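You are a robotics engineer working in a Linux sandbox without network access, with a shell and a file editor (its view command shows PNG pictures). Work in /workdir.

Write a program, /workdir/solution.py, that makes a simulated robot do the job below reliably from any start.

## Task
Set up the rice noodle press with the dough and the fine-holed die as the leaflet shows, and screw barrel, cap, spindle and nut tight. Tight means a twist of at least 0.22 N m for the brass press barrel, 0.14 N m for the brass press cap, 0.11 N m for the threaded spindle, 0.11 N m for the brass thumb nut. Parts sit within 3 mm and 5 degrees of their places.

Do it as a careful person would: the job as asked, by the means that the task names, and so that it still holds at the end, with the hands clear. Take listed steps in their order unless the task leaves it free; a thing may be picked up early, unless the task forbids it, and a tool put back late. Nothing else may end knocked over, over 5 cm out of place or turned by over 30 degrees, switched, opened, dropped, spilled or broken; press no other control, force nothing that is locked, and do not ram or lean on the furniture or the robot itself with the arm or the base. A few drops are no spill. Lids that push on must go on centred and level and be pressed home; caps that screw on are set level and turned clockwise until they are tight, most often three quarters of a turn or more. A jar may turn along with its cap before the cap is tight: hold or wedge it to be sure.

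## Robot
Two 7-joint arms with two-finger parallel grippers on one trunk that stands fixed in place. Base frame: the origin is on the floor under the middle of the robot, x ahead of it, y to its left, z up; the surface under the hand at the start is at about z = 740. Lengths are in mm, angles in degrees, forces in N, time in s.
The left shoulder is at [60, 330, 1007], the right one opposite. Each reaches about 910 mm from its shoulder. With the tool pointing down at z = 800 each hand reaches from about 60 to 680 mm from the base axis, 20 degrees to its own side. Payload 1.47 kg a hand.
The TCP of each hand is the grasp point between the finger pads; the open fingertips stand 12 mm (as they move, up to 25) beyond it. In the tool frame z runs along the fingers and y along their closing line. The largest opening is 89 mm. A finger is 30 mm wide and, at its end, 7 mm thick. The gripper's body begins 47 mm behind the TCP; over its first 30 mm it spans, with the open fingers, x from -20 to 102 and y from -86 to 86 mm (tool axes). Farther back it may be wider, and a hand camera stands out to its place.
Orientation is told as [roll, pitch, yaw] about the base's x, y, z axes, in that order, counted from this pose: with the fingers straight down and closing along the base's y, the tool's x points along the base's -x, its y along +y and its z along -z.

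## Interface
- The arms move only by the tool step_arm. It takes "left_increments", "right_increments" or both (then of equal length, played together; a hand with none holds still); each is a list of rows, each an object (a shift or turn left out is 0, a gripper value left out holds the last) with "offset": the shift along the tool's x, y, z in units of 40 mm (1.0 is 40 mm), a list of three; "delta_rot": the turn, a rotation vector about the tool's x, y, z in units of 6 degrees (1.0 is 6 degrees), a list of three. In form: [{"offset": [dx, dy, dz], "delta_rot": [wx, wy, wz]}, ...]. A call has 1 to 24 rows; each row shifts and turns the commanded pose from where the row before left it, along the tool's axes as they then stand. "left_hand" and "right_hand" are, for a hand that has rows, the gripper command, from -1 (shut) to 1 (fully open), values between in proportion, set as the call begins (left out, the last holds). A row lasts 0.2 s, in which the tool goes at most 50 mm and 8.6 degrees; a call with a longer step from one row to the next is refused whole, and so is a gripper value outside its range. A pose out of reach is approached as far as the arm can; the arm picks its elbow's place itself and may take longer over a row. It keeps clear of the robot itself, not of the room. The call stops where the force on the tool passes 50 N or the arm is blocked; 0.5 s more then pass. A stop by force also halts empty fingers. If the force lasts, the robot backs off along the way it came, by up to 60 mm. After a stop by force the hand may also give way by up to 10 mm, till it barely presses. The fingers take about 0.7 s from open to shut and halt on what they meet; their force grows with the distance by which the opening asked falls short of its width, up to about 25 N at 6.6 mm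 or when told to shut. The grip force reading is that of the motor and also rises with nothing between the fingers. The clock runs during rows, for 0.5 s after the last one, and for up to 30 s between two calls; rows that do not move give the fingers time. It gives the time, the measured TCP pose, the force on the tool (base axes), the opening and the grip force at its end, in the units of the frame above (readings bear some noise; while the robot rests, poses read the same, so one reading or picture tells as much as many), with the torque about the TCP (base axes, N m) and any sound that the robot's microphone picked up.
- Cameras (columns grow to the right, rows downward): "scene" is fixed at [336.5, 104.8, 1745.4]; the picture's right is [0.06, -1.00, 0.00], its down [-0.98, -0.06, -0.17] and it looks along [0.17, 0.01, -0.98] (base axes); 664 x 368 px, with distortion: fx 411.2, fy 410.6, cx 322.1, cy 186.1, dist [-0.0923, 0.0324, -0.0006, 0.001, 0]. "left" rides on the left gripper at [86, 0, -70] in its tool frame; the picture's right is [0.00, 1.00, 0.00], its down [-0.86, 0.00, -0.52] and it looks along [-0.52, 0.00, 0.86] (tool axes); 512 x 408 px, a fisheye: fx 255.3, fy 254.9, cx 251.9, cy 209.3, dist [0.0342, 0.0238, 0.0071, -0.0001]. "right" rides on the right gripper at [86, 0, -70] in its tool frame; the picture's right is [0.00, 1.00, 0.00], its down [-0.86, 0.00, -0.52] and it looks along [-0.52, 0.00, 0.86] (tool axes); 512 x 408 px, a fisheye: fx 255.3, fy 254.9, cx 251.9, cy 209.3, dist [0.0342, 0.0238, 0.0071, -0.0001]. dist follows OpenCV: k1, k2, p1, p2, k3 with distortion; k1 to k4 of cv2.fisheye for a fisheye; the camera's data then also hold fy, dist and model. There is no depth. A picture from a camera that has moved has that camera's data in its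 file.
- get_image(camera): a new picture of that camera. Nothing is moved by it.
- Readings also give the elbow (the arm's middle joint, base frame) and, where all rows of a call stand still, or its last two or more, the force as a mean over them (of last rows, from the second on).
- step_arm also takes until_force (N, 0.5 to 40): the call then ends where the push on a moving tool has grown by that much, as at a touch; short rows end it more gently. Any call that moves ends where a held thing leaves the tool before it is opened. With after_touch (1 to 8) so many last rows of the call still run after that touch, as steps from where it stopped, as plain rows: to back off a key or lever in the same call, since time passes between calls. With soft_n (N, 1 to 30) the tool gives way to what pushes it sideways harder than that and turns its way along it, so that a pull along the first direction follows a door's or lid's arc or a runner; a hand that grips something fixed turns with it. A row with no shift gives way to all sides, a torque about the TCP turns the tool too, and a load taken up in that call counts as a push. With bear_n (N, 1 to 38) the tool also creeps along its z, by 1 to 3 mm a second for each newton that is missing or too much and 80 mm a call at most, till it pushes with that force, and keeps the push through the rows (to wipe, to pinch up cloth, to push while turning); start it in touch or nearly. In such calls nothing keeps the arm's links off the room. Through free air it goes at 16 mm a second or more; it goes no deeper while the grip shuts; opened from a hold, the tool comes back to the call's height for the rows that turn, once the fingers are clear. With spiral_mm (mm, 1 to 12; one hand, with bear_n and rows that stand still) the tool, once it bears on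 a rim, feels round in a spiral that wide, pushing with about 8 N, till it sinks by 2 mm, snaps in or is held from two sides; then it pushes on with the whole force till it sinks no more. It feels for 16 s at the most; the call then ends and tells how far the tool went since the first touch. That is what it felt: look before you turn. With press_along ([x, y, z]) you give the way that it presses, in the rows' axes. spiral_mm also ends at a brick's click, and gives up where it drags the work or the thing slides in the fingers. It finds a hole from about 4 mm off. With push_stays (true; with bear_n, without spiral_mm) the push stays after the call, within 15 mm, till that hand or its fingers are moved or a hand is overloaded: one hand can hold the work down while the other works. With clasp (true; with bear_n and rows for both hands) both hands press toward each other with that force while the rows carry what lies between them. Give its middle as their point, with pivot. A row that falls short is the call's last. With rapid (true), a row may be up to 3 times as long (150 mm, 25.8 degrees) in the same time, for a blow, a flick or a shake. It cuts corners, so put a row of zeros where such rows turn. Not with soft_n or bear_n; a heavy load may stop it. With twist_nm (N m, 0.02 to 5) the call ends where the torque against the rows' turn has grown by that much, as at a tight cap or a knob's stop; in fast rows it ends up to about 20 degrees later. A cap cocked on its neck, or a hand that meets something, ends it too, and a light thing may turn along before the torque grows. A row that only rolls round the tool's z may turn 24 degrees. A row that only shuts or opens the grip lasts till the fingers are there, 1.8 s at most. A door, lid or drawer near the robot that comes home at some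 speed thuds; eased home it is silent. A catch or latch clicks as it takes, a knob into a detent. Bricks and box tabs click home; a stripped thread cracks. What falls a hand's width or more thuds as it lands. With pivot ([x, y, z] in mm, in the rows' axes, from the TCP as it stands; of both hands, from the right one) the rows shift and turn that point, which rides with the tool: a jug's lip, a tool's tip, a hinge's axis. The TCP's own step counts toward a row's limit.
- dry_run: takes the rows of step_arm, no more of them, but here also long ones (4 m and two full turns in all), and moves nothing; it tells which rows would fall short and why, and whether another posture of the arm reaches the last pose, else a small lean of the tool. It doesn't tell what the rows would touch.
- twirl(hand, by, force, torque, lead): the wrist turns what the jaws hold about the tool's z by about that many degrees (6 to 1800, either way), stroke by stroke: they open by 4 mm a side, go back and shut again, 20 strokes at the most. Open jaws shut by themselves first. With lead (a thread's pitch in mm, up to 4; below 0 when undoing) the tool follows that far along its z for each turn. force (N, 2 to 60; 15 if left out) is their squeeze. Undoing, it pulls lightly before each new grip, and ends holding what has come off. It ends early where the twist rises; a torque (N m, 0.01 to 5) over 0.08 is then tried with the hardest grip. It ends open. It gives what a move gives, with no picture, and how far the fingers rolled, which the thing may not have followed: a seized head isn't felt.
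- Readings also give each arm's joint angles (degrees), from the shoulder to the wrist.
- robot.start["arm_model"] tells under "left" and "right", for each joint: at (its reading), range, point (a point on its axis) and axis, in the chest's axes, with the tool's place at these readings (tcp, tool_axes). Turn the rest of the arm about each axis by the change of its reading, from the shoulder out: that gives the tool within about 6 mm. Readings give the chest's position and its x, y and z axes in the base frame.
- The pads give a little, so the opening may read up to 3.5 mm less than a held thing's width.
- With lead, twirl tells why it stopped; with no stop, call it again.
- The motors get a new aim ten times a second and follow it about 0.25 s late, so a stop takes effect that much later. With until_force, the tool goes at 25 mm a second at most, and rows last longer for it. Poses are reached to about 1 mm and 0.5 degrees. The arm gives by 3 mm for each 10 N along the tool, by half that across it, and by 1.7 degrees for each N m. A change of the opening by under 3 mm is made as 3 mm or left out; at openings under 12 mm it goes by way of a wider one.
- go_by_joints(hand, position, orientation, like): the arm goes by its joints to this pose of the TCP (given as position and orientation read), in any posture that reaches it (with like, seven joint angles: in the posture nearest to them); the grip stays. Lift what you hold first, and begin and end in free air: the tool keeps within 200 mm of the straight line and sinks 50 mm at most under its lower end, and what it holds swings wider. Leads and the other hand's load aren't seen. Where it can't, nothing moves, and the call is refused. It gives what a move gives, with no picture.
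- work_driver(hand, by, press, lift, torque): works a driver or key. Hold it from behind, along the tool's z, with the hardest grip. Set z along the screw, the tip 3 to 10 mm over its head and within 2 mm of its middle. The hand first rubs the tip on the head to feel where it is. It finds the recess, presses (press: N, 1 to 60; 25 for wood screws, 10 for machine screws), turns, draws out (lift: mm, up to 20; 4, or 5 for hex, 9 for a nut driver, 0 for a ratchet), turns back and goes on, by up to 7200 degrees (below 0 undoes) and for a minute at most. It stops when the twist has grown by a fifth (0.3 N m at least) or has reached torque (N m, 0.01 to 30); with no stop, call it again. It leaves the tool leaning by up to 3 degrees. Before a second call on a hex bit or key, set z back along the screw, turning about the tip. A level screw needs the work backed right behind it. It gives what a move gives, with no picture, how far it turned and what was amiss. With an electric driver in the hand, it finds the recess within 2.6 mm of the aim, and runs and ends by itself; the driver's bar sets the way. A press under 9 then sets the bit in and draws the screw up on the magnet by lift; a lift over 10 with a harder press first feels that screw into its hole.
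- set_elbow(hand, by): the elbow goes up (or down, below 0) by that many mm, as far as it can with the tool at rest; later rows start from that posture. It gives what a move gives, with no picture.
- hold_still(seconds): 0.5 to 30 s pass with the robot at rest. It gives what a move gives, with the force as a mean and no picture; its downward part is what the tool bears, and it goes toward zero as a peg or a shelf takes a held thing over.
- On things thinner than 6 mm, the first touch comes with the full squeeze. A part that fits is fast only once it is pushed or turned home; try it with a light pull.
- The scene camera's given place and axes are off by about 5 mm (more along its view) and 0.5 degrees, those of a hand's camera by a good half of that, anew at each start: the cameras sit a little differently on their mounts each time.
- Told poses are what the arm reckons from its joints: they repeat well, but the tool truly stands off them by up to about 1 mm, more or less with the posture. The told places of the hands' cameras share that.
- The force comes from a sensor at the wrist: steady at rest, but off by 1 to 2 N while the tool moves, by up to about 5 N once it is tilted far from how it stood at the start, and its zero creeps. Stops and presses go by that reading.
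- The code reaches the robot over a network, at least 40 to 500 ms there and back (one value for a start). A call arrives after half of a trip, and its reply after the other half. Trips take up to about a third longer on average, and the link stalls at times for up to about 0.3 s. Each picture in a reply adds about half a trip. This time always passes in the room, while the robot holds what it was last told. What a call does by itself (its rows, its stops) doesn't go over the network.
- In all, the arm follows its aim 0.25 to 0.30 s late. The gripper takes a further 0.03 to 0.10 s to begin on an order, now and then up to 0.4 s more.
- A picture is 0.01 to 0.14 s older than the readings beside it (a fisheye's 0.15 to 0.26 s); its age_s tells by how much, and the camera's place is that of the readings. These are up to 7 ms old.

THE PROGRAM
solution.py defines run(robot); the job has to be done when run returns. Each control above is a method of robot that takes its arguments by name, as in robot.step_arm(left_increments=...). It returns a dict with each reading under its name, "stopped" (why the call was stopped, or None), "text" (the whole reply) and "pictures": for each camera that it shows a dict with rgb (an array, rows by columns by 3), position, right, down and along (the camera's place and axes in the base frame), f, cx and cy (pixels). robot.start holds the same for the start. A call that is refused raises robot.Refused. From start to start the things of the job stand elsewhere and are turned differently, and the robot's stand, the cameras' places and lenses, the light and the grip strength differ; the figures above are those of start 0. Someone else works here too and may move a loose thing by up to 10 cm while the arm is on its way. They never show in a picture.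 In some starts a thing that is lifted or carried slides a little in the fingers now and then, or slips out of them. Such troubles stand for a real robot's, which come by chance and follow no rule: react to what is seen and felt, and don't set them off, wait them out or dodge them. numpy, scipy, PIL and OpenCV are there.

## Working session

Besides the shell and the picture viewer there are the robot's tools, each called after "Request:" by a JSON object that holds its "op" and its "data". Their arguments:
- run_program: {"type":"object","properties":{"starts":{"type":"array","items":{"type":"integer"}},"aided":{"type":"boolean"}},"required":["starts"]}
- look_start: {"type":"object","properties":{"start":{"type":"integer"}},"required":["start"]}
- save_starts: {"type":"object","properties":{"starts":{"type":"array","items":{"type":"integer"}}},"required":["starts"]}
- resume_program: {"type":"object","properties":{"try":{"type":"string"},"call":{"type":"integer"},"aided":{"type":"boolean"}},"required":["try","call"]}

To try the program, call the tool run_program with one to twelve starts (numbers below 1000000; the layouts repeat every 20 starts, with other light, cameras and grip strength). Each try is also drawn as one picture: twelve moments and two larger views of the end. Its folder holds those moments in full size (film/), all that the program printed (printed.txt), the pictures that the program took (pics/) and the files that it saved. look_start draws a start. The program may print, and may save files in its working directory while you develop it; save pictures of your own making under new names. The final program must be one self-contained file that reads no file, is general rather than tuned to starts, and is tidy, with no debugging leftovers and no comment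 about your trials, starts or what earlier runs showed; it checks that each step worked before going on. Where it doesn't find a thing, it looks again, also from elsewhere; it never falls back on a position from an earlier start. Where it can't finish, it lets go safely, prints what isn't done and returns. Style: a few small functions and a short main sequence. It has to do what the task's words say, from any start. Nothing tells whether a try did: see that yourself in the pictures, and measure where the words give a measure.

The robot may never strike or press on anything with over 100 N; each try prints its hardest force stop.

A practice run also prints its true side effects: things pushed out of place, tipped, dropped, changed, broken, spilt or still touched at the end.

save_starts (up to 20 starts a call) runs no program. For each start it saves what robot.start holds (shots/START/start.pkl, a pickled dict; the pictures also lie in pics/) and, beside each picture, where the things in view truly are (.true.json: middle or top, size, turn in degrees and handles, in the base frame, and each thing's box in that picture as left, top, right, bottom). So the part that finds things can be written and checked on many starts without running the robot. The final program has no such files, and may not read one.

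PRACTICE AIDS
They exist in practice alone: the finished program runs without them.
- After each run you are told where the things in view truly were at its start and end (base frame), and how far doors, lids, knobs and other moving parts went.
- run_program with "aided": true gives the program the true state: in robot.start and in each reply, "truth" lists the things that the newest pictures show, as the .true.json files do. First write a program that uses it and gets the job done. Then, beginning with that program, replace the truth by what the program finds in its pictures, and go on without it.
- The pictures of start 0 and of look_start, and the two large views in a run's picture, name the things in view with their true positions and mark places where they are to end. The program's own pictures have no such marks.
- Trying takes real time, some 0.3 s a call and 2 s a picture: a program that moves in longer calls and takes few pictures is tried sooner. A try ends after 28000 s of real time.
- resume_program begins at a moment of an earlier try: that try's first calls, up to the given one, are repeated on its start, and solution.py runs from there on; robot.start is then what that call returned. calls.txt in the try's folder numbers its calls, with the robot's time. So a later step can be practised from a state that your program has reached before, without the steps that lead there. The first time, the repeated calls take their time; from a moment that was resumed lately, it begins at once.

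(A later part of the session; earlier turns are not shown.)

```bash
cd /workdir; sed -n 1,420p solution.py
```

```text
"""Sets up the rice noodle press: fine die, barrel, dough, piston, cap, spindle, crank and nut.

Lengths are in mm and angles in degrees, in the base frame with heights counted from the table.
"""
import copy
import itertools
from collections import namedtuple
from contextlib import suppress

import cv2
import numpy as np
from numpy.linalg import norm
from scipy.optimize import least_squares
from scipy.signal import fftconvolve
from scipy.spatial.transform import Rotation

UP = np.array([0.0, 0.0, 1.0])
FLAT = 1 - UP
TABLE = 740 * UP
TABLE_TINT = np.array([1.07, 1, 0.85])
LEVEL = np.eye(3)
DOWN = np.diag([-1.0, 1.0, -1.0])
STILL = np.zeros(6)
WIDEST, LEEWAY, WRIST_RANGE, REACH = 89, 18, 150, 644
LEANS = range(-24, 25, 12)
CAMERA_AT = np.array([86, 0, -70])
CAMERA_AXES = np.array([[0, 1, 0], [-0.8556, 0, -0.5177], [-0.5177, 0, 0.8556]])
CELL = 1.5
GRID = np.mgrid[210:870:CELL, -400:400:CELL, 0:1][..., 0].transpose(1, 2, 0)
CONVINCING = 0.26
SCATTER = np.vstack([STILL, np.random.default_rng(0).normal(size=(250, 6))])

Pose = namedtuple("Pose", "at axes score", defaults=(LEVEL, 0.0))

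# A shape stands on its origin: drums (radius, bottom, top) that show so many lines along them, holes from
# above and hollows from below (radius, height), level polylines (corners, height) and a wire hoop (radius,
# height, wire radius).
Shape = namedtuple("Shape", "drums holes hollows lines hoop ribs drums_at", defaults=((), (), (), None, 2, 0 * UP))
STAND = Shape([(34.45, 79, 93.6)], [(27.45, 93.6)], hoop=(69.2, 29.9, 4.25))
HUB = (55, 7), (19, 7.3), (9, 13), (-9, 13), (-13, 9), (-13, -9), (-9, -13), (9, -13), (19, -7.3), (55, -7)
LEVER = (81, -5), (81, 5), (79, 7), *HUB[1:-1], (79, -7)
SQUARE_HOLE = (4.85, -4.85), (4.85, 4.85), (-4.85, 4.85), (-4.85, -4.85), (4.85, -4.85)
KNOB = [(72 + 9 * np.cos(angle), 9 * np.sin(angle)) for angle in np.linspace(0, 2 * np.pi, 11)]
UPTURNED_NUT_FACE = Shape([(9, 14.8, 14.8)])

# Heights of a part's underside: rest (as laid out), entry (where it meets the press or is let go) and
# seat (fitted). It is gripped across width with the fingertips at pinch above its underside.
# A threaded part takes so many turns from entry to seat and is tight at twist (N m).
Part = namedtuple("Part", "shape brass width pinch rest entry seat turns twist", defaults=(0, 0))
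PARTS = {
    "die": Part(Shape([(25.6, 0, 3)]), True, 51, -1.2, 22, 95.2, 80),
    "barrel": Part(Shape([(26.2, 2, 78), (25.4, 87, 90)], [(23.2, 90)]), True, 52, 50, 0, 89, 83, 3, 0.22),
    "dough": Part(Shape([(20.1, 3, 52)]), False, 41, 39, 4, 136, 83),
    "piston": Part(Shape([(21.8, 0, 10), (9.7, 10, 29.7)]), False, 20, 17, 0, 157.5, 138),
    "cap": Part(Shape([(29.4, 0, 15.7), (14.5, 17, 34)], [(5.9, 32)]), True, 60, 3, 0, 167.4, 161, 3, 0.14),
    "spindle": Part(Shape([(5.6, 27, 62), (12, 62, 76), (2.8, 86, 97)]), False, 24, 54, 8, 186.3, 168, 3, 0.11),
    "crank": Part(Shape([], lines=[(HUB, 10), (SQUARE_HOLE, 10)]), True, 24, 1.5, 0, 253, 244.4),
    "nut": Part(Shape([(12.6, 2, 14.8)], [(3.1, 14.8)]), True, 25, 1.5, 0, 260.7, 254.4, 6, 0.11),
}

# A fallen part shows its whole shape, with a match above sure. It rests upright or at one of some
# tilts (roll, pitch), and is then gripped across width with the fingers no nearer its top than pinch.
Fallen = namedtuple("Fallen", "shape sure width pinch tilts")
FALLEN = {
    "die": Fallen(PARTS["die"].shape, 0.5, 51, 10, []),
    "barrel": Fallen(Shape([(25.4, 0, 90)], [(23.2, 90)], [(23.2, 0)]), 0.35, 52, 50, [(90, 0)]),
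    "dough": Fallen(Shape([(19.8, 1.5, 53)]), 0.35, 41, 36, [(90, 0)]),
    "piston": Fallen(PARTS["piston"].shape, 0.26, 44, 16, [(123, 0)]),
    "cap": Fallen(PARTS["cap"].shape._replace(hollows=[(26, 0)]), 0.4, 60, 20, [(129, 0), (180, 0)]),
    "spindle": Fallen(Shape([(3, 0, 62), (11.5, 62, 76), (4, 76, 85), (2.6, 85, 97)]), 0.2, 12, 46, [(84, 0)]),
    "crank": Fallen(Shape([(9, 12, 48)], lines=[(LEVER, 0), (LEVER, 10)], drums_at=np.array([72, 0, 0])),
                    0.36, 18, 50, [(90, 2), (-90, 2), (123, -15), (-123, -15), (180, -30)]),
    "nut": Fallen(Shape([(9, 0, 4), (12.4, 4, 14.8)], [(3.1, 14.8)], [(3.1, 0)], ribs=5),
                  0.21, 25, 8, [(90, 0), (180, 0)]),
}


class Trouble(Exception):
    """A step did not go as it should."""


# ---------------------------------------------------------------- geometry

def turn(vector):
    return Rotation.from_rotvec(vector, degrees=True).as_matrix()


def turn_between(axes, other):
    return Rotation.from_matrix(axes.T @ other).as_rotvec(degrees=True)


def heading(vector):
    return np.degrees(np.arctan2(vector[1], vector[0]))


def bearing(axes):
    """How far a tool is turned about the vertical, leaving aside how it leans."""
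    return heading([axes[1, 1] - axes[0, 0], -axes[1, 0] - axes[0, 1]])


def wrapped(angle, period=360):
    return (angle + period / 2) % period - period / 2


def apart(places, other):
    return norm((places - other)[..., :2], axis=-1)


def shifted(pose, shift):
    return Pose(pose.at + shift, pose.axes)


def at_least(pose, height):
    return shifted(pose, max(height - pose.at[2], 0) * UP)


def top_of(shape):
    return max(piece[-1] for piece in (*shape.drums, *shape.lines))


def hull(shape):
    """Points all round a shape, and the middle of them."""
    rims = [arc(radius, height)[:, :3] + shape.drums_at for radius, *ends in shape.drums for height in ends]
    points = np.vstack(rims + [(*corner, height) for corners, height in shape.lines for corner in corners])
    return points, (points.min(0) + points.max(0)) / 2


def toppled(pose):
    return pose.axes[2, 2] < 0.75


def fingertip(width):
    """How far the fingertips stand beyond the TCP at an opening."""
    return np.sqrt(55**2 - (width / 2 - 9) ** 2) - 30


# ---------------------------------------------------------------- seeing

def sample(image, pixels):
    """Reads an image at pixels given as column + i * row."""
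    spots = np.stack([pixels.real, pixels.imag], -1).astype(np.float32).reshape(-1, pixels.shape[-1], 2)
    return cv2.remap(image, spots, None, cv2.INTER_LINEAR).reshape(pixels.shape + image.shape[2:])


def edge_field(rgb):
    """Edges of evened-out contrast, as complex numbers with twice the angle of their normal."""
    red, green, blue = cv2.split(cv2.GaussianBlur(rgb, (0, 0), 0.8))
    channels = (red + green + blue) / 3, 1.5 * (green - blue), 1.5 * (red - green)
    edges = sum((cv2.Scharr(c, -1, 1, 0) + 1j * cv2.Scharr(c, -1, 0, 1)) ** 2 for c in channels) / 1024
    strength = np.sqrt(abs(edges)) + 1e-6
    return edges / (2 * strength * (cv2.GaussianBlur(strength, (0, 0), 3) + 0.02))


class View:
    """A hand camera's picture with the place that it was taken from."""

    def __init__(self, picture, tool, width, mount, white):
        self.picture, self.tool = picture, tool
        self.remount(mount)
        rgb = picture["rgb"].astype(np.float32)
        self.rgb = np.float32(rgb / white * white.mean() / (np.median(rgb[:260]) + 1))
        edges = edge_field(self.rgb)
        self.edges = np.dstack([edges.real, edges.imag]).astype(np.float32)
        self.seen = np.zeros(rgb.shape[:2], np.float32)
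        cv2.circle(self.seen, (round(picture["cx"]), round(picture["cy"])), 277, 1, -1)
        self.seen[:4] = self.seen[-55:] = self.seen[:, :4] = self.seen[:, -4:] = 0
        self.blank_fingers(width)

    def remount(self, mount):
        """Places the camera, off its nominal mount by a shift and a turn in its own axes."""
        nominal = CAMERA_AXES @ self.tool.axes.T
        self.eye = self.tool.at + self.tool.axes @ CAMERA_AT + mount[:3] @ nominal
        self.axes = turn(mount[3:]) @ nominal

    def blurred(self):
        view = copy.copy(self)
        view.edges = cv2.GaussianBlur(self.edges, (0, 0), 1.8)
        return view

    def pixels(self, points):
        lens = self.picture
        x, y, z = np.moveaxis((points - self.eye) @ self.axes.T, -1, 0)
        off_axis = np.hypot(x, y) + 1e-9
        angle = np.arctan2(off_axis, z)
        scale = angle * np.polyval([*lens["dist"][::-1], 1], angle**2) / off_axis
        return lens["cx"] + lens["f"] * scale * x + 1j * (lens["cy"] + lens["fy"] * scale * y)

    def blank(self, corners):
        """Leaves out what a convex thing hides."""
        spots = self.pixels(corners)
        border = cv2.convexHull(np.int32([spots.real, spots.imag]).T)
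        cv2.fillConvexPoly(self.seen, border, 0)
        cv2.polylines(self.seen, [border], True, 0, 6)

    def blank_fingers(self, width):
        end = fingertip(width)
        finger = (0, end), (8, end), (22, end - 45), (0, end - 45)
        links = (0, end - 45), (24, end - 45), (45, -50), (0, -50)
        for side, section in itertools.product((-1, 1), (finger, links)):
            corners = np.array([(x, side * (width / 2 + y), z) for x in (-15, 15) for y, z in section])
            self.blank(self.tool.at + corners @ self.tool.axes.T)

    def shows(self, points):
        return sample(self.seen, self.pixels(points)) > 0.9

    def glares(self, points):
        return np.median(sample(self.picture["rgb"], self.pixels(points))) > 210

    def edge_match(self, points, tangents):
        spots = self.pixels(points)
        along = self.pixels(points + tangents) - spots
        along = (along / abs(along)) ** 2
        edges = sample(self.edges, spots)
        return -edges[..., 0] * along.real - edges[..., 1] * along.imag


def arc(radius, height, middle=0.0, half=np.pi):
    """Points on a level arc, each with its tangent."""
    count = int(4 + half * min(radius, 26) / 1.5)
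    angle = middle + half * ((2 * np.arange(count) + 1) / count - 1)
    outward = np.c_[np.cos(angle), np.sin(angle), 0 * angle]
    return np.c_[radius * outward + height * UP, np.cross(UP, outward)]


def line(start, end):
    """Points on a line, each with its tangent."""
    way = np.subtract(end, start)
    points = np.linspace(start, end, int(norm(way) / 3) + 5)[1:-1]
    return np.c_[points, 0 * points + way / norm(way)]


def hidden(points, eye, drums):
    """Which points lie behind one of the drums."""
    covered = np.zeros(len(points), bool)
    ray = eye - points
    nearest = -(points * ray)[:, :2].sum(1) / ((ray[:, :2] ** 2).sum(1) + 1e-9)
    for radius, bottom, top in drums:
        first, last = np.sort([np.maximum((z - points[:, 2]) / ray[:, 2], 0) for z in (bottom, top)], 0)
        passing = points + np.clip(nearest, first, last)[:, None] * ray
        covered |= (last * abs(ray[:, 2]) > 2.5) & (apart(passing, 0) < radius - 0.2)
    return covered


def drum_edges(radius, bottom, top, ribs, eye):
    near, far = (top, bottom) if eye[2] > bottom else (bottom, top)
    facing, half = np.arctan2(eye[1], eye[0]), np.arccos(radius / max(apart(eye, 0), radius))
    yield arc(radius, near, facing, half) if bottom < eye[2] < top else arc(radius, near)
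    if half and top > bottom + 3:
        yield arc(radius, far, facing, half)
        for angle in np.linspace(facing - half, facing + half, ribs):
            x, y = radius * np.cos(angle), radius * np.sin(angle)
            yield line([x, y, bottom], [x, y, top])


def outline(shape, eye):
    """Points and tangents of the edges of a shape that show from an eye, in the shape's frame."""
    axis = shape.drums_at
    edges = [arc(radius, height) for radius, height in shape.holes if eye[2] > height]
    edges += [arc(radius, height) for radius, height in shape.hollows if eye[2] < 0]
    for drum in shape.drums:
        edges += [edge + np.r_[axis, 0, 0, 0] for edge in drum_edges(*drum, shape.ribs, eye - axis)]
    for corners, height in shape.lines:
        for start, end in itertools.pairwise(np.r_[corner, height] for corner in corners):
            if (eye[2] > height) == (height > 0) or np.cross(end - start, eye - start)[2] < 0:
                edges.append(line(start, end))
    if shape.hoop:
        radius, height, wire = shape.hoop
        middle, tangent = np.hsplit(arc(radius, height), 2)
        across = np.cross(tangent, eye - middle)
        across *= wire / norm(across, axis=1)[:, None]
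        edges += [np.c_[middle + across, tangent], np.c_[middle - across, tangent]]
    edges = np.vstack(edges)
    return edges[~hidden(edges[:, :3] - axis, eye - axis, shape.drums)]


def best_move(views, shape, pose, moves):
    """Of these shifts and turns of a pose, in its own axes, the one whose outline lies best on the views' edges."""
    places, axes = pose.at + moves[:, :3] @ pose.axes.T, pose.axes @ turn(moves[:, 3:])
    total, count = -1e-6 * abs(moves).sum(1), 0
    for view in views:
        edges = outline(shape, (view.eye - pose.at) @ pose.axes)
        edges = edges[view.shows(pose.at + edges[:, :3] @ pose.axes.T)]
        if len(edges):
            points, tangents = (half @ axes.transpose(0, 2, 1) for half in np.hsplit(edges, 2))
            total += view.edge_match(places[:, None] + points, tangents).sum(1)
            count += len(edges)
    best = np.argmax(total)
    return Pose(places[best], axes[best], total[best] / (count + 10))


def fit(views, shape, pose, x=0, y=0, z=0, tilt=0, yaw=0):
    """The pose that matches the views best, sought so far along and about a pose's axes."""
    for scale in (1, 0.4, 0.15, 0.05):
        steps = (np.linspace(-span, span, 9) * scale if span else [0] for span in (x, y, z, 0, tilt, yaw))
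        pose = best_move(views, shape, pose, np.array(list(itertools.product(*steps))))
    return pose


def plane_edges(views, height):
    """The edges that the views show on a level plane over the table."""
    total, count = 0, 0.2
    for view in views:
        spots = view.pixels(GRID + height * UP)
        seen = sample(view.seen, spots)
        total, count = total + seen * edge_field(sample(view.rgb, spots)), count + seen
    return total / count


def search(views, shape, height, near=None):
    """The likeliest poses of an upright shape at a height, anywhere or near a place."""
    edges = outline(shape, 1e5 * UP)
    levels = edges[:, 2].round()
    planes = {level: plane_edges(views, height + level) for level in set(levels)}
    yaws = np.arange(0, 360, 6 if shape.lines else 360)
    votes = np.zeros((len(yaws), *GRID.shape[:2]), np.float32)
    for (index, yaw), level in itertools.product(enumerate(yaws), planes):
        points, tangents = (half @ turn(yaw * UP).T for half in np.hsplit(edges[levels == level], 2))
        kernel = np.zeros((101, 101), np.complex64)
        np.add.at(kernel, tuple(np.int32(50.5 - points.T[:2] / CELL)), (tangents[:, 0] + 1j * tangents[:, 1]) ** 2)
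        votes[index] += fftconvolve(planes[level], kernel, "same").real
    best, best_yaw = votes.max(0) * (near is None or apart(GRID, near) < 140), yaws[votes.argmax(0)]
    guesses = [Pose(GRID[peak] + height * UP, turn(best_yaw[peak] * UP)) for peak in peaks(best, 1)[:8]]
    return ranked(fit(views, shape, guess, 2, 2, yaw=4 if shape.lines else 0) for guess in guesses)


def peaks(image, least):
    found = zip(*np.nonzero((image == cv2.dilate(image, np.ones((21, 21)))) & (image > least)))
    return sorted(found, key=lambda peak: -image[peak])


def ranked(poses, least=CONVINCING):
    return sorted((pose for pose in poses if pose.score > least), key=lambda pose: -pose.score)


def new_spots(before, after, brass, far):
    """Places short of far where something of brass, or else of no colour, has turned up between two sets of views."""
    cells, votes, count = GRID + 12 * UP, 0, 0.5
    for pair in zip(before, after):
        old, new = (np.log(cv2.GaussianBlur(sample(view.rgb, view.pixels(cells)), (0, 0), 1.2) + 0.05) for view in pair)
        seen = pair[0].shows(cells) & pair[1].shows(cells) & (cells[..., 0] < far)
        changed = (norm(np.diff(new - old), axis=2) > 0.08) | ((new - old).mean(2) > 0.25)
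        alike = np.diff(new)[..., 1] < -0.5 if brass else norm(np.diff(new), axis=2) < 0.1
        votes, count = votes + (seen & changed & alike), count + seen
    return [GRID[peak] for peak in peaks(cv2.GaussianBlur((votes / count) ** 2, (0, 0), 7), 0.02)[:8]]


def refine(views, shape, pose, floor, spreads, tilting):
    """Shifts and turns a pose above a floor, ever less widely, to match the views."""
    points, middle = hull(shape)
    swing = 75 / norm(points - middle, axis=1).max()
    for index, spread in enumerate(spreads):
        shifts, turns = np.hsplit(spread * np.roll(SCATTER, index, 1), 2)
        turns = swing * turns * [tilting, tilting, 1] @ pose.axes
        axes = pose.axes @ turn(turns)
        shifts += (pose.axes - axes) @ middle
        shifts[:, 2] = np.maximum(shifts[:, 2], floor - pose.at[2] - (axes[:, 2] @ points.T).min(1))
        pose = best_move(views, shape, pose, np.c_[shifts @ pose.axes, turns])
    return pose


def resting_near(views, fallen, spot):
    """The likeliest pose of a part at rest near a spot: flat, unless it clearly leans on something."""
    shape, blurred, guesses = fallen.shape, [view.blurred() for view in views], []
    points, middle = hull(shape)
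    span = 45 if shape.lines else 25
    shifts = np.mgrid[-span:span:4.4, -span:span:4.4, 0:25:12].reshape(3, -1).T
    for roll, pitch in [(0, 0), *fallen.tilts]:
        for yaw in range(0, 360, 10 if roll % 180 or shape.lines else 360):
            axes = Rotation.from_euler("xyz", (roll, pitch, yaw), degrees=True).as_matrix()
            pose = Pose(spot - axes @ middle * FLAT - min(points @ axes[2]) * UP, axes)
            guesses.append(best_move(blurred, shape, pose, np.c_[shifts @ axes, 0 * shifts]))
    found = []
    for guess, tilting in itertools.product(ranked(guesses, -1)[:8], (False, True)):
        pose = refine(blurred, shape, guess, spot[2], (5, 4, 3, 2), tilting)
        pose = refine(views, shape, pose, spot[2], np.geomspace(1.5, 0.2, 6), tilting)
        found.append(pose._replace(score=pose.score - 0.04 * tilting))
    return max(found, key=lambda pose: pose.score)


def colours(views, points):
    """The colours in which the views show points, and one plain white so that there always are some."""
    return np.vstack([[1, 1, 1], *(sample(view.rgb, view.pixels(points))[view.shows(points)] for view in views)])


def colour_fits(views, part, pose):
    """Whether the views show brass or its glare, or else no colour at all, where a part would stand."""
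    inside = outline(part.shape, 1e5 * UP)[:, :3] * [0.8, 0.8, 1]
    if toppled(pose) and not part.brass:
        inside = np.vstack([arc(0.7 * radius, (low + high) / 2)[:, :3] for radius, low, high in part.shape.drums])
    points = pose.at + inside @ pose.axes.T
    red, green, blue = colours(views, points).T + 0.05
    if part.brass:
        washed_out = pose.score > 2 * CONVINCING and all(view.glares(points) for view in views)
        return washed_out or np.percentile(1 - blue / green, 75) > 0.25 and np.median(red / green) > 0.9
    return abs(np.median(1 - blue / green)) < 0.12 and abs(np.median(1 - green / red)) < 0.15


def fine_holes(views, pose):
    """The most small dark holes that a view shows toward the rim of a die."""
    x, y = np.mgrid[-24:24:0.5, -24:24:0.5]
    counts = []
    for view in views:
        face = pose.at + np.dstack([x, y, 0 * x + 3])
        shade = sample(view.rgb[..., 1], view.pixels(face))
        dips = cv2.GaussianBlur(shade, (0, 0), 1) / cv2.GaussianBlur(shade + 0.01, (0, 0), 4)
        holes = (dips == cv2.erode(dips, np.ones((9, 9)))) & (dips < 0.95)
        counts.append(np.sum(holes & view.shows(face) & (abs(np.hypot(x, y) - 17) < 4.5)))
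    return max(counts)


def looks_like(views, name, pose):
    return colour_fits(views, PARTS[name], pose) and (name != "die" or fine_holes(views, pose) > 12)


def upside_down(views, name, pose):
    """Whether what seems an upright nut shows the narrow face of its underside."""
    return name == "nut" and not toppled(pose) and fit(views, UPTURNED_NUT_FACE, pose, 0.6, 0.6).score > CONVINCING


def solve_mount(views, stand):
```

```bash
cd /workdir; sed -n 420,900p solution.py
```

```text
def solve_mount(views, stand):
    """The camera's mounting error from views of the bare stand, and how badly it explains them."""
    rings = (STAND._replace(hoop=None), 90), (Shape([], hoop=STAND.hoop), 30)

    def misfit(unknown, sightings):
        errors = [unknown[:6] / [30, 30, 60, 3, 3, 3]]
        for view, height, seen in sightings:
            view.remount(unknown[:6])
            error = view.axes @ (np.r_[unknown[6:], height] - view.eye) - seen
            errors.append((error - 0.7 * seen * (seen @ error) / (seen @ seen)) * 200 / norm(seen))
        return np.concatenate(errors)

    guess = np.r_[STILL, stand[:2]]
    for span in (8, 3, 1.5):
        sightings = []
        for view, (shape, height) in itertools.product(views, rings):
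            view.remount(guess[:6])
            found = fit([view], shape, Pose(np.r_[guess[6:], 0]), span, span, span)
            sightings.append((view, height, view.axes @ (found.at + height * UP - view.eye)))
        guess = least_squares(misfit, guess, loss="soft_l1", f_scale=0.3, args=[sightings]).x
    return guess[:6], np.percentile(abs(misfit(guess, sightings)), 80)


def bare_table(view, middle):
    """The mask of the pixels that show plain table, which is what most of those around a place do."""
    shades = np.log(cv2.GaussianBlur(view.rgb, (0, 0), 1.5) + 0.05)
    hues = np.diff(shades)
    cells = GRID[::8, ::8]
    usual = np.median(sample(hues, view.pixels(cells))[(apart(cells, middle) < 220) & view.shows(cells)], 0)
    plain = (norm(hues - usual, axis=2) < 0.06) & (np.hypot(*np.gradient(shades[..., 1])) < 0.03)
    return cv2.morphologyEx(view.seen * plain, cv2.MORPH_OPEN, np.ones((5, 5)))


def map_clutter(views, middle):
    """Posts (x, y, top, radius) that fill the space through which no view shows bare table."""
    cells = GRID[::8, ::8].reshape(-1, 3)
    levels = cells + np.arange(0, 160, 10)[:, None, None] * UP
    free = np.any([sample(bare_table(view, middle), view.pixels(levels)) > 0.9 for view in views], 0)
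    tops = 10 * np.cumprod(~free, 0).sum(0)
    low, high = np.percentile(cells[free[0]], [0.5, 99.5], axis=0)
    beside_table = np.any((cells < low) | (cells > high), 1)
    tops[beside_table] = 50
    return np.c_[cells[:, :2], tops, 0 * tops + 6][tops > 0]


# ---------------------------------------------------------------- moving

class Arm:
    """One arm with its latest readings. Its wrist angle counts anticlockwise from above."""

    def __init__(self, robot, hand):
        self.robot, self.hand, self.side = robot, hand, 1 if hand == "left" else -1
        self.shoulder = np.add(robot.start["chest position"], robot.start["arm_model"][hand]["point"][0]) - TABLE
        self.mount, self.white = STILL, np.ones(3)
        self.read(robot.start)

    def read(self, reply):
        own = {name.removeprefix(f"{self.hand}_"): value for name, value in reply.items()}
        self.at = own["position"] - TABLE
        self.axes = Rotation.from_euler("xyz", own["orientation"], degrees=True).as_matrix() @ DOWN
        self.wrist = self.side * own["joint angles"][6]
        self.load, self.twist = -own["contact_force"][2], own["ft_torque"][2]
        self.width, self.squeeze, self.stopped = own["grip_width"], own["gripper_force"], own["stopped"]

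    def step(self, rows, opening=None, **options):
        """Plays rows of a shift and a turn in the tool's axes; tells why they were stopped, if so."""
        if opening is not None:
            options[f"{self.hand}_hand"] = 2 * min(opening / WIDEST, 1) - 1
        rows = [{"offset": (row[:3] / 40).tolist(), "delta_rot": (row[3:] / 6).tolist()} for row in rows]
        for first in range(0, len(rows), 24):
            self.read(self.robot.step_arm(**{f"{self.hand}_increments": rows[first:first + 24]}, **options))
            if self.stopped:
                break
        return self.stopped

    def grip(self, opening):
        self.step([STILL], opening)

    def grip_softly(self, opening):
        """Closes on something soft, anew if the fingers do not come to rest at the opening."""
        for tries_left in (2, 1, 0):
            widths = []
            while len(widths) < 3 or len(widths) < 9 and np.ptp(widths[-3:]) > 0.55:
                self.grip(None if widths else opening)
                widths.append(self.width)
            if not tries_left or len(widths) < 9 and self.width < opening + 1.4:
                return
            self.grip(opening + 12)

    def holds(self, width):
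        return -10 < self.width - width < 3 and self.squeeze > 0.5

    def look(self):
        self.step([STILL])
        picture = self.robot.get_image(camera=self.hand)["pictures"][self.hand]
        return View(picture, Pose(self.at, self.axes), self.width, self.mount, self.white)

    def wrist_at(self, pose):
        now, then = (bearing(tool.axes) - heading(tool.at - self.shoulder) for tool in (self, pose))
        return wrapped(self.wrist + then - now)

    def pointing_down(self, at, wrist):
        return Pose(at, turn((wrist - self.wrist_at(Pose(at, DOWN))) * UP) @ DOWN)

    def parked(self):
        return self.pointing_down(np.array([400, 450 * self.side, 350]), np.clip(self.wrist, -120, 120))

    def stretch(self, pose):
        """How far the wrist joint would be from the shoulder."""
        x, y, z = (pose.at - self.shoulder) @ pose.axes
        return np.hypot(np.hypot(x, y) - 76.3, z - 246.6)

    def within_reach(self, pose):
        inward = (self.shoulder - pose.at) * FLAT / apart(self.shoulder, pose.at)
        for _ in range(4):
            pose = shifted(pose, max(self.stretch(pose) - REACH, 0) * inward)
        return pose

    def between(self, start, goal, pace):
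        """Poses up to a goal, turning the way that keeps the wrist in its range."""
        first, last = (self.wrist_at(pose) + heading(pose.at - self.shoulder) for pose in (start, goal))
        way, swing = goal.at - start.at, (last - first) * UP
        lean = turn_between(turn(swing) @ start.axes, goal.axes)
        shares = np.linspace(0, 1, 2 + int(max(norm(way) / pace, (norm(swing) + norm(lean)) / 8.5)))[1:]
        return [Pose(start.at + share * way, turn(share * swing) @ start.axes @ turn(share * lean)) for share in shares]

    def move(self, *goals, pace=38, **options):
        """Goes through poses at so many mm a row, as near as the reach allows."""
        legs = itertools.pairwise([self, *goals])
        poses = [self] + [self.within_reach(pose) for start, goal in legs for pose in self.between(start, goal, pace)]
        rows = [np.r_[(b.at - a.at) @ a.axes, turn_between(a.axes, b.axes)] for a, b in itertools.pairwise(poses)]
        return self.step(rows, **options)

    def raise_elbow(self):
        """Lifts the forearm clear of the work, as the elbow sinks inward when the wrist turns far."""
        with suppress(self.robot.Refused):
            self.read(self.robot.set_elbow(hand=self.hand, by=300))

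    def unwind(self, goal):
        """Gets to a pose in another posture: by the joints, or else by drawing the arm in and raising its elbow."""
        place, angles = goal.at + TABLE, Rotation.from_matrix(goal.axes @ DOWN).as_euler("xyz", degrees=True)
        try:
            self.read(self.robot.go_by_joints(hand=self.hand, position=place.tolist(), orientation=angles.tolist()))
        except self.robot.Refused:
            self.move(self.parked())
            self.raise_elbow()
            self.move(goal)

    def settle(self, goal, within=0.35):
        """Goes to a pose nearby and corrects until it is met closely."""
        if self.move(goal):
            raise Trouble(self.stopped)
        for _ in range(5):
            if apart(goal.at, self.at) < within and abs(goal.at[2] - self.at[2]) < 0.7:
                return
            miss = np.r_[(goal.at - self.at) @ self.axes, turn_between(self.axes, goal.axes)]
            self.step([0.65 * miss, STILL])
        if norm(goal.at - self.at) > 2.5:
            raise Trouble("the hand does not get to its place")

    def lower(self, depth, pace=2.5, force=4):
        """Goes down until something is touched; tells whether it was."""
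        return self.move(shifted(self, -depth * UP), pace=pace, until_force=force)

    def roll(self, angle, pace=24, **options):
        """Turns clockwise about the tool's axis at so many degrees a row; tells how far it got."""
        before, count = bearing(self.axes), 1 + int(abs(angle) / pace)
        self.step([np.r_[0, 0, 0, 0, 0, angle / count]] * count, **options)
        return wrapped(before - bearing(self.axes) - angle / 2) + angle / 2

    def balls(self, pose, opening):
        """Balls (x, y, z, radius) that cover the hand and the forearm, with the elbow raised or sunk."""
        half, end = opening / 2, fingertip(opening)
        finger = (9, half + 4, end - 4, 6), (-9, half + 4, end - 4, 6), (0, half + 10, end - 30, 15)
        body = (0, half + 25, -40, 17), (0, 66, -69, 22), (0, 25, -69, 22), (0, 30, -115, 45)
        hand = np.array([(x, side * y, z, radius) for x, y, z, radius in finger + body for side in (-1, 1)]
                        + [(86, 0, -75, 22), (50, 0, -85, 15), (0, 0, -180, 45), (0, 0, -247, 45)])
        wrist = pose.at - 247 * pose.axes[:, 2]
        inward = (self.shoulder - wrist) * FLAT / apart(self.shoulder, wrist)
        outward = self.side * np.cross(inward, UP)
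        forearm = [(*wrist + (76 + along) * inward + swing, 72) for along in (0, 70, 140, 210)
                   for swing in (along / 3 * UP + 25 * outward, along / 8 * UP - along / 3 * outward)]
        return np.vstack([np.c_[pose.at + hand[:, :3] @ pose.axes.T, hand[:, 3]], forearm])


def gaps(balls, posts):
    """Each ball's distance from the nearest post."""
    beside = np.maximum(apart(balls[:, None], posts) - posts[:, 3], 0)
    above = np.maximum(balls[:, None, 2] - posts[:, 2], 0)
    return np.hypot(beside, above).min(1, initial=1000) - balls[:, 3]


class Bench:
    """The two arms and what is known of the things before them."""

    def __init__(self, robot):
        self.arms = [Arm(robot, "left"), Arm(robot, "right")]
        self.press, self.leg_yaw, self.fitted = None, 0, []
        self.places, self.clutter, self.blocked = {}, None, []
        self.stand_views, self.first_views = [], []

    def other(self, arm):
        return self.arms[arm is self.arms[0]]

    def nearest_arm(self, place):
        return min(self.arms, key=lambda arm: apart(arm.shoulder, place))

    def posts(self, without, fitted):
        """The stand and the other parts as posts (x, y, top, radius), with these parts fitted."""
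        posts = [(*self.press[:2], 35, 75), (*self.press[:2], 94, 36)]
        posts += [(*spot + 6 * UP, 11) for spot in self.press + legs(self.leg_yaw)]
        for name in self.places.keys() - {without}:
            at = self.press + PARTS[name].seat * UP if name in fitted else self.places[name].at
            posts += [(*at + top * UP, radius + 2) for radius, _, top in PARTS[name].shape.drums]
            if name == "crank" and (name in self.fitted or name not in fitted):
                lever = (0, 0, 10), (20, 0, 10), (40, 0, 10), (60, 0, 10), (72, 0, 50)
                posts += [(*at + self.places[name].axes @ spot, 12) for spot in lever]
            elif name == "crank":  # Which way it will point is not known yet.
                posts.append((*at + 50 * UP, 50))
        return np.array(posts)

    def travel(self, arm, goal, opening=None, overhang=25):
        """Sends the other arm aside, then crosses above everything and comes down at the goal."""
        if abs(self.other(arm).at[1]) < 400:
            self.park(self.other(arm))
        self.cross(arm, goal, opening, overhang)

    def park(self, arm):
        self.cross(arm, arm.parked(), None, 25)

    def cross(self, arm, goal, opening, overhang):
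        height = skyline(self.fitted) + overhang + 20
        over = arm.within_reach(at_least(goal, height))
        if arm.at[2] < height - 10 and arm.move(at_least(arm, height)) or arm.move(over, opening=opening):
            raise Trouble(arm.stopped)
        if norm(arm.at - over.at) > 8 or norm(turn_between(arm.axes, over.axes)) > 8:
            arm.unwind(over)
        if goal.at[2] < height - 1 and arm.move(at_least(goal, height), goal, pace=15, until_force=8):
            self.blocked.append(goal)
            raise Trouble(arm.stopped)


def press_shape(fitted):
    """The outside of the press with the parts fitted so far."""
    outer = [PARTS[name] for name in fitted if PARTS[name].turns]
    drums = [(radius, part.seat + low, part.seat + high) for part in outer for radius, low, high in part.shape.drums]
    holes = [(radius, part.seat + height) for part in outer for radius, height in part.shape.holes]
    return STAND._replace(drums=STAND.drums + drums, holes=STAND.holes + holes)


def legs(yaw):
    """Points along the three legs of the stand, from its middle."""
    leg = np.array([(46, 0, 80), (58, 0, 76), (64, 0, 55), (74, 0, 8)])
    return np.vstack([leg @ turn((yaw + third) * UP).T for third in (0, 120, 240)])


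def skyline(fitted):
    """The height of the tallest thing on the table."""
    return 300 if "crank" in fitted else max(top_of(press_shape(fitted)), 140)


# ---------------------------------------------------------------- finding things

def look_round(bench, arm, wrist=-WRIST_RANGE):
    """Views of the table from high on an arm's own side."""
    views = []
    for x in (600, 430):
        place = np.array([x, 150 * arm.side, max(250, skyline(bench.fitted) + 45)])
        bench.travel(arm, arm.pointing_down(place, wrist * arm.side), WIDEST)
        views.append(arm.look())
    return views


def fresh_views(bench):
    """Yields one set of views of the whole table after another, each from other sides."""
    for wrist in (-WRIST_RANGE, 110, 0):
        yield [view for arm in bench.arms for view in look_round(bench, arm, wrist)]


def spot_press(bench, views):
    """Notes where the views show the press; tells whether they do."""
    shape = press_shape(bench.fitted)
    found = [] if bench.press is None else [fit(views, shape, Pose(bench.press), 5, 5)]
    if not found or found[0].score < 1.5 * CONVINCING:
        found = ranked(found + search(views, shape, 0, bench.press))
    if found:
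        bench.press = found[0].at
        bench.leg_yaw = min(range(0, 120, 4), key=lambda yaw: colours(views, bench.press + legs(yaw)).mean())
    return bool(found)


def spot_part(bench, views, name):
    """Notes where the views show a loose part, near where it was if that is known; tells whether they do."""
    part, was, others = PARTS[name], bench.places.pop(name, None), bench.posts(name, bench.fitted)
    found = [pose for height in {part.rest, 0} for pose in search(views, part.shape, height, was and was.at)
             if apart(others[:, :3], pose.at).min() > 25]
    found += ranked([fit(views, part.shape, was, 4, 4)] if was else [])
    found = [pose for pose in found if looks_like(views, name, pose)]
    if found:
        expected = was.at[2] if was else part.rest
        bench.places[name] = max(found, key=lambda pose: pose.score + 0.08 * (abs(pose.at[2] - expected) < 2))
    return bool(found)


def look_closely(bench, place):
    """Views of a place from three sides, from as low as there is room."""
    arm, posts, views = bench.nearest_arm(place), np.vstack([bench.posts(None, bench.fitted), bench.clutter]), []
    for wrist in (-120, 0, 120):
        shifts = itertools.product(range(85, 500, 10), (0, -35, 35), (0, -35, 35))
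        tools = (arm.within_reach(arm.pointing_down(place + [x, y, z], wrist)) for z, x, y in shifts)
        bench.travel(arm, next(tool for tool in tools if gaps(arm.balls(tool, WIDEST), posts).min() > 22), WIDEST)
        views.append(arm.look())
    return views


def past_press(bench, view):
    """A view without the parts of it that the press fills."""
    view = copy.deepcopy(view)
    hoop = arc(*STAND.hoop[:2])[:, :3]
    wires = [([*hoop, hoop[0]], 4), *((leg, 7) for leg in np.split(legs(bench.leg_yaw), 3))]
    wires += [([low * UP, high * UP], radius + 4) for radius, low, high in press_shape(bench.fitted).drums]
    if "crank" in bench.fitted:
        lever = np.array([(0, 0, 5), (72, 0, 5), (72, 0, 50)])
        wires.append((lever @ bench.places["crank"].axes.T + PARTS["crank"].seat * UP, 18))
    for wire, radius in wires:
        for ends in itertools.pairwise(wire):
            view.blank(np.vstack([bench.press + end + arc(radius, 0)[:, :3] for end in ends]))
    return view


def inspect(bench, name, middle, floor):
    """Notes how a part lies near a place, looking from close by; tells whether it is there."""
    views = look_closely(bench, middle)
    pose = resting_near(views, FALLEN[name], middle * FLAT + floor * UP)
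    found = pose.score > FALLEN[name].sure and looks_like(views, name, pose)
    if found:
        bench.places[name] = upended(name, pose) if upside_down(views, name, pose) else pose
    return found


def spot_fallen(bench, views, name, spots):
    """Notes how a part lies that has fallen on the press or one of these spots; tells whether it has."""
    fallen, leads = FALLEN[name], []
    on_press = bench.press + max(PARTS[name].entry - 2, top_of(press_shape(bench.fitted)) - 12) * UP
    for spot in [on_press, *spots]:
        guess = resting_near(views, fallen, spot)
        novelty = guess.score - fit(bench.first_views, fallen.shape, guess, 1.5, 1.5, 1.5).score
        if novelty > max(0.05, 0.3 * guess.score):
            leads.append((novelty, guess.at + guess.axes @ hull(fallen.shape)[1], spot[2]))
    return any(inspect(bench, name, *lead[1:]) for lead in sorted(leads, key=lambda lead: -lead[0])[:4])


def find_press(bench, *first_views):
    if not any(spot_press(bench, views) for views in itertools.chain(first_views, fresh_views(bench))):
        raise Trouble("the press is nowhere to be seen")


def find_part(bench, name):
    """Seeks a lost part from one side after another, uncovering what has rolled under the stand."""
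    leaflet = [x for x, _, top, _ in bench.clutter if top > 150 and x > bench.press[0]] or GRID.max()
    for views in fresh_views(bench):
        clear = [past_press(bench, view) for view in views]
        spots = new_spots(bench.first_views, clear, PARTS[name].brass, np.percentile(leaflet, 15))
        for spot in spots:
            if apart(spot, bench.press) < 85:
                slide_press(bench, spot)
                raise Trouble(f"the {name} was under the stand")
        if spot_fallen(bench, views, name, spots) or spot_part(bench, views, name):
            return
    raise Trouble(f"the {name} is nowhere to be seen")


def calibrate(bench, arm):
    """Learns how a hand's camera sits by looking at the stand from several sides; gives the views."""
    bench.travel(arm, arm.pointing_down(bench.press + 190 * UP, 120 * arm.side), WIDEST)
    views = [arm.look()]
    arm.white = np.median(views[0].picture["rgb"][:260], (0, 1)) / TABLE_TINT
    for wrist, height in ((120, 125), (0, 125), (0, 190), (-120, 190), (-120, 125)):
        arm.move(arm.pointing_down(bench.press + height * UP, wrist * arm.side))
        views.append(arm.look())
    mount, misfit = solve_mount(views, bench.press)
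    stand = fit(views, STAND, Pose(bench.press), 8, 8)
    if misfit > 0.5 or min(fit([view], STAND, stand).score for view in views) < CONVINCING:
        raise Trouble("the views of the stand disagree")
    arm.mount, bench.press = mount, stand.at
    return views


def survey(bench):
    """Finds the stand, the parts and the clutter around them."""
    find_press(bench, [arm.look() for arm in bench.arms])
    close, wide = bench.stand_views, bench.first_views
    for arm in bench.arms:
        close += persist(calibrate, bench, arm)
        wide += look_round(bench, arm)
    bench.clutter = map_clutter(close + wide, bench.press)
    for name in PARTS:
        spot_part(bench, wide, name) or spot_part(bench, close, name)


# ---------------------------------------------------------------- fetching parts

Grasp = namedtuple("Grasp", "cost room arm tool lean place")


class Hold:
    """A part in a hand, with its pose in the tool's frame."""

    def __init__(self, name, grasp):
        self.name, self.part, self.arm, self.lean = name, PARTS[name], grasp.arm, grasp.lean
        self.origin = Pose(self.arm.at, grasp.tool.axes)
        self.note(grasp.place, self.origin)

    def note(self, pose, tool):
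        self.offset, self.axes = (pose.at - tool.at) @ tool.axes * [1, 0, 1], tool.axes.T @ pose.axes

    def pose(self):
        return Pose(self.arm.at + self.arm.axes @ self.offset, self.arm.axes @ self.axes)

    def height(self):
        """The height of the part's underside, as long as it is held."""
        if not self.firm():
            raise Trouble(f"the {self.name} slipped out")
        return self.pose().at[2]

    def firm(self):
        return self.arm.holds(self.part.width)

    def upright_at(self, place, wrist):
        """The tool's pose that holds the part upright at a place."""
        axes = self.arm.pointing_down(place, wrist).axes
        axes = turn(np.degrees(np.cross(axes @ self.axes @ UP, UP))) @ axes
        return Pose(place - axes @ self.offset, axes)

    def look(self):
        """Notes if the part has slid or drooped in the fingers; gives the view of what lies beyond it."""
        view, was, shape, droop = self.arm.look(), self.pose(), self.part.shape, 0
        if self.name == "crank":
            shape, droop = shape._replace(lines=[*shape.lines, (KNOB, 50), (KNOB[3:8], 10)]), 12
        now = fit([view], shape, Pose(was.at - 5 * UP, was.axes @ turn([0, droop, 0])), z=6, tilt=droop)
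        slid = was.at[2] - now.at[2] > 2.5 or turn_between(was.axes, now.axes)[1] > 2.5
        if slid and now.score > 1.1 * fit([view], shape, was, z=1.2).score:
            self.note(now, self.arm)
        rims = [arc(radius, height) for radius, _, top in shape.drums for height in (0, top)]
        rims += [line([*corner, 0], [*corner, height]) for corners, height in shape.lines for corner in corners]
        view.blank(self.pose().at + np.vstack(rims)[:, :3] @ self.pose().axes.T)
        return view


def pinching(part, place, yaw, lean):
    """The tool's pose that pinches a part from its top, with the fingertips clear of the table."""
    axes = place.axes @ turn(yaw * UP) @ turn([0, lean, 0]) @ DOWN
    tips = Pose(place.at + part.pinch * place.axes[:, 2], axes)
    return shifted(at_least(tips, 20 * abs(axes[2, 0]) - 0.3), -fingertip(part.width) * axes[:, 2])


def straddling(fallen, place, yaw, lean):
    """The tool's pose that grips a toppled part across its axis, camera away from its top; None at a wrong yaw."""
    axis = place.axes[:, 2]
    axes = turn((heading(axis) + yaw) * UP) @ turn([0, lean, 0]) @ DOWN
    x, y, z = axis @ axes
    if x > 0.1 or abs(y) > 0.1 or z < -0.26:
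        return None
    across = axes[:, 2] - z * axis
    middle = fallen.shape.drums_at + (fallen.pinch - 15 * norm(across)) * UP
    tips = Pose(place.at + place.axes @ middle + 10 * across, axes)
    return shifted(at_least(tips, 2 + 15 * abs(axes[2, 0])), -fingertip(fallen.width) * axes[:, 2])


def upended(name, place):
    return Pose(place.at + 2 * place.axes @ hull(FALLEN[name].shape)[1], place.axes @ DOWN)


def either_end_up(name, place):
    """A part's pose, and the reversed one if both of its ends are alike."""
    return [place, upended(name, place)] if name in ("die", "barrel", "dough") else [place]


def reaches_press(bench, arm, name):
    """Whether an arm can hold a part just clear of the press."""
    part, earlier = PARTS[name], list(PARTS)[:list(PARTS).index(name)]
```

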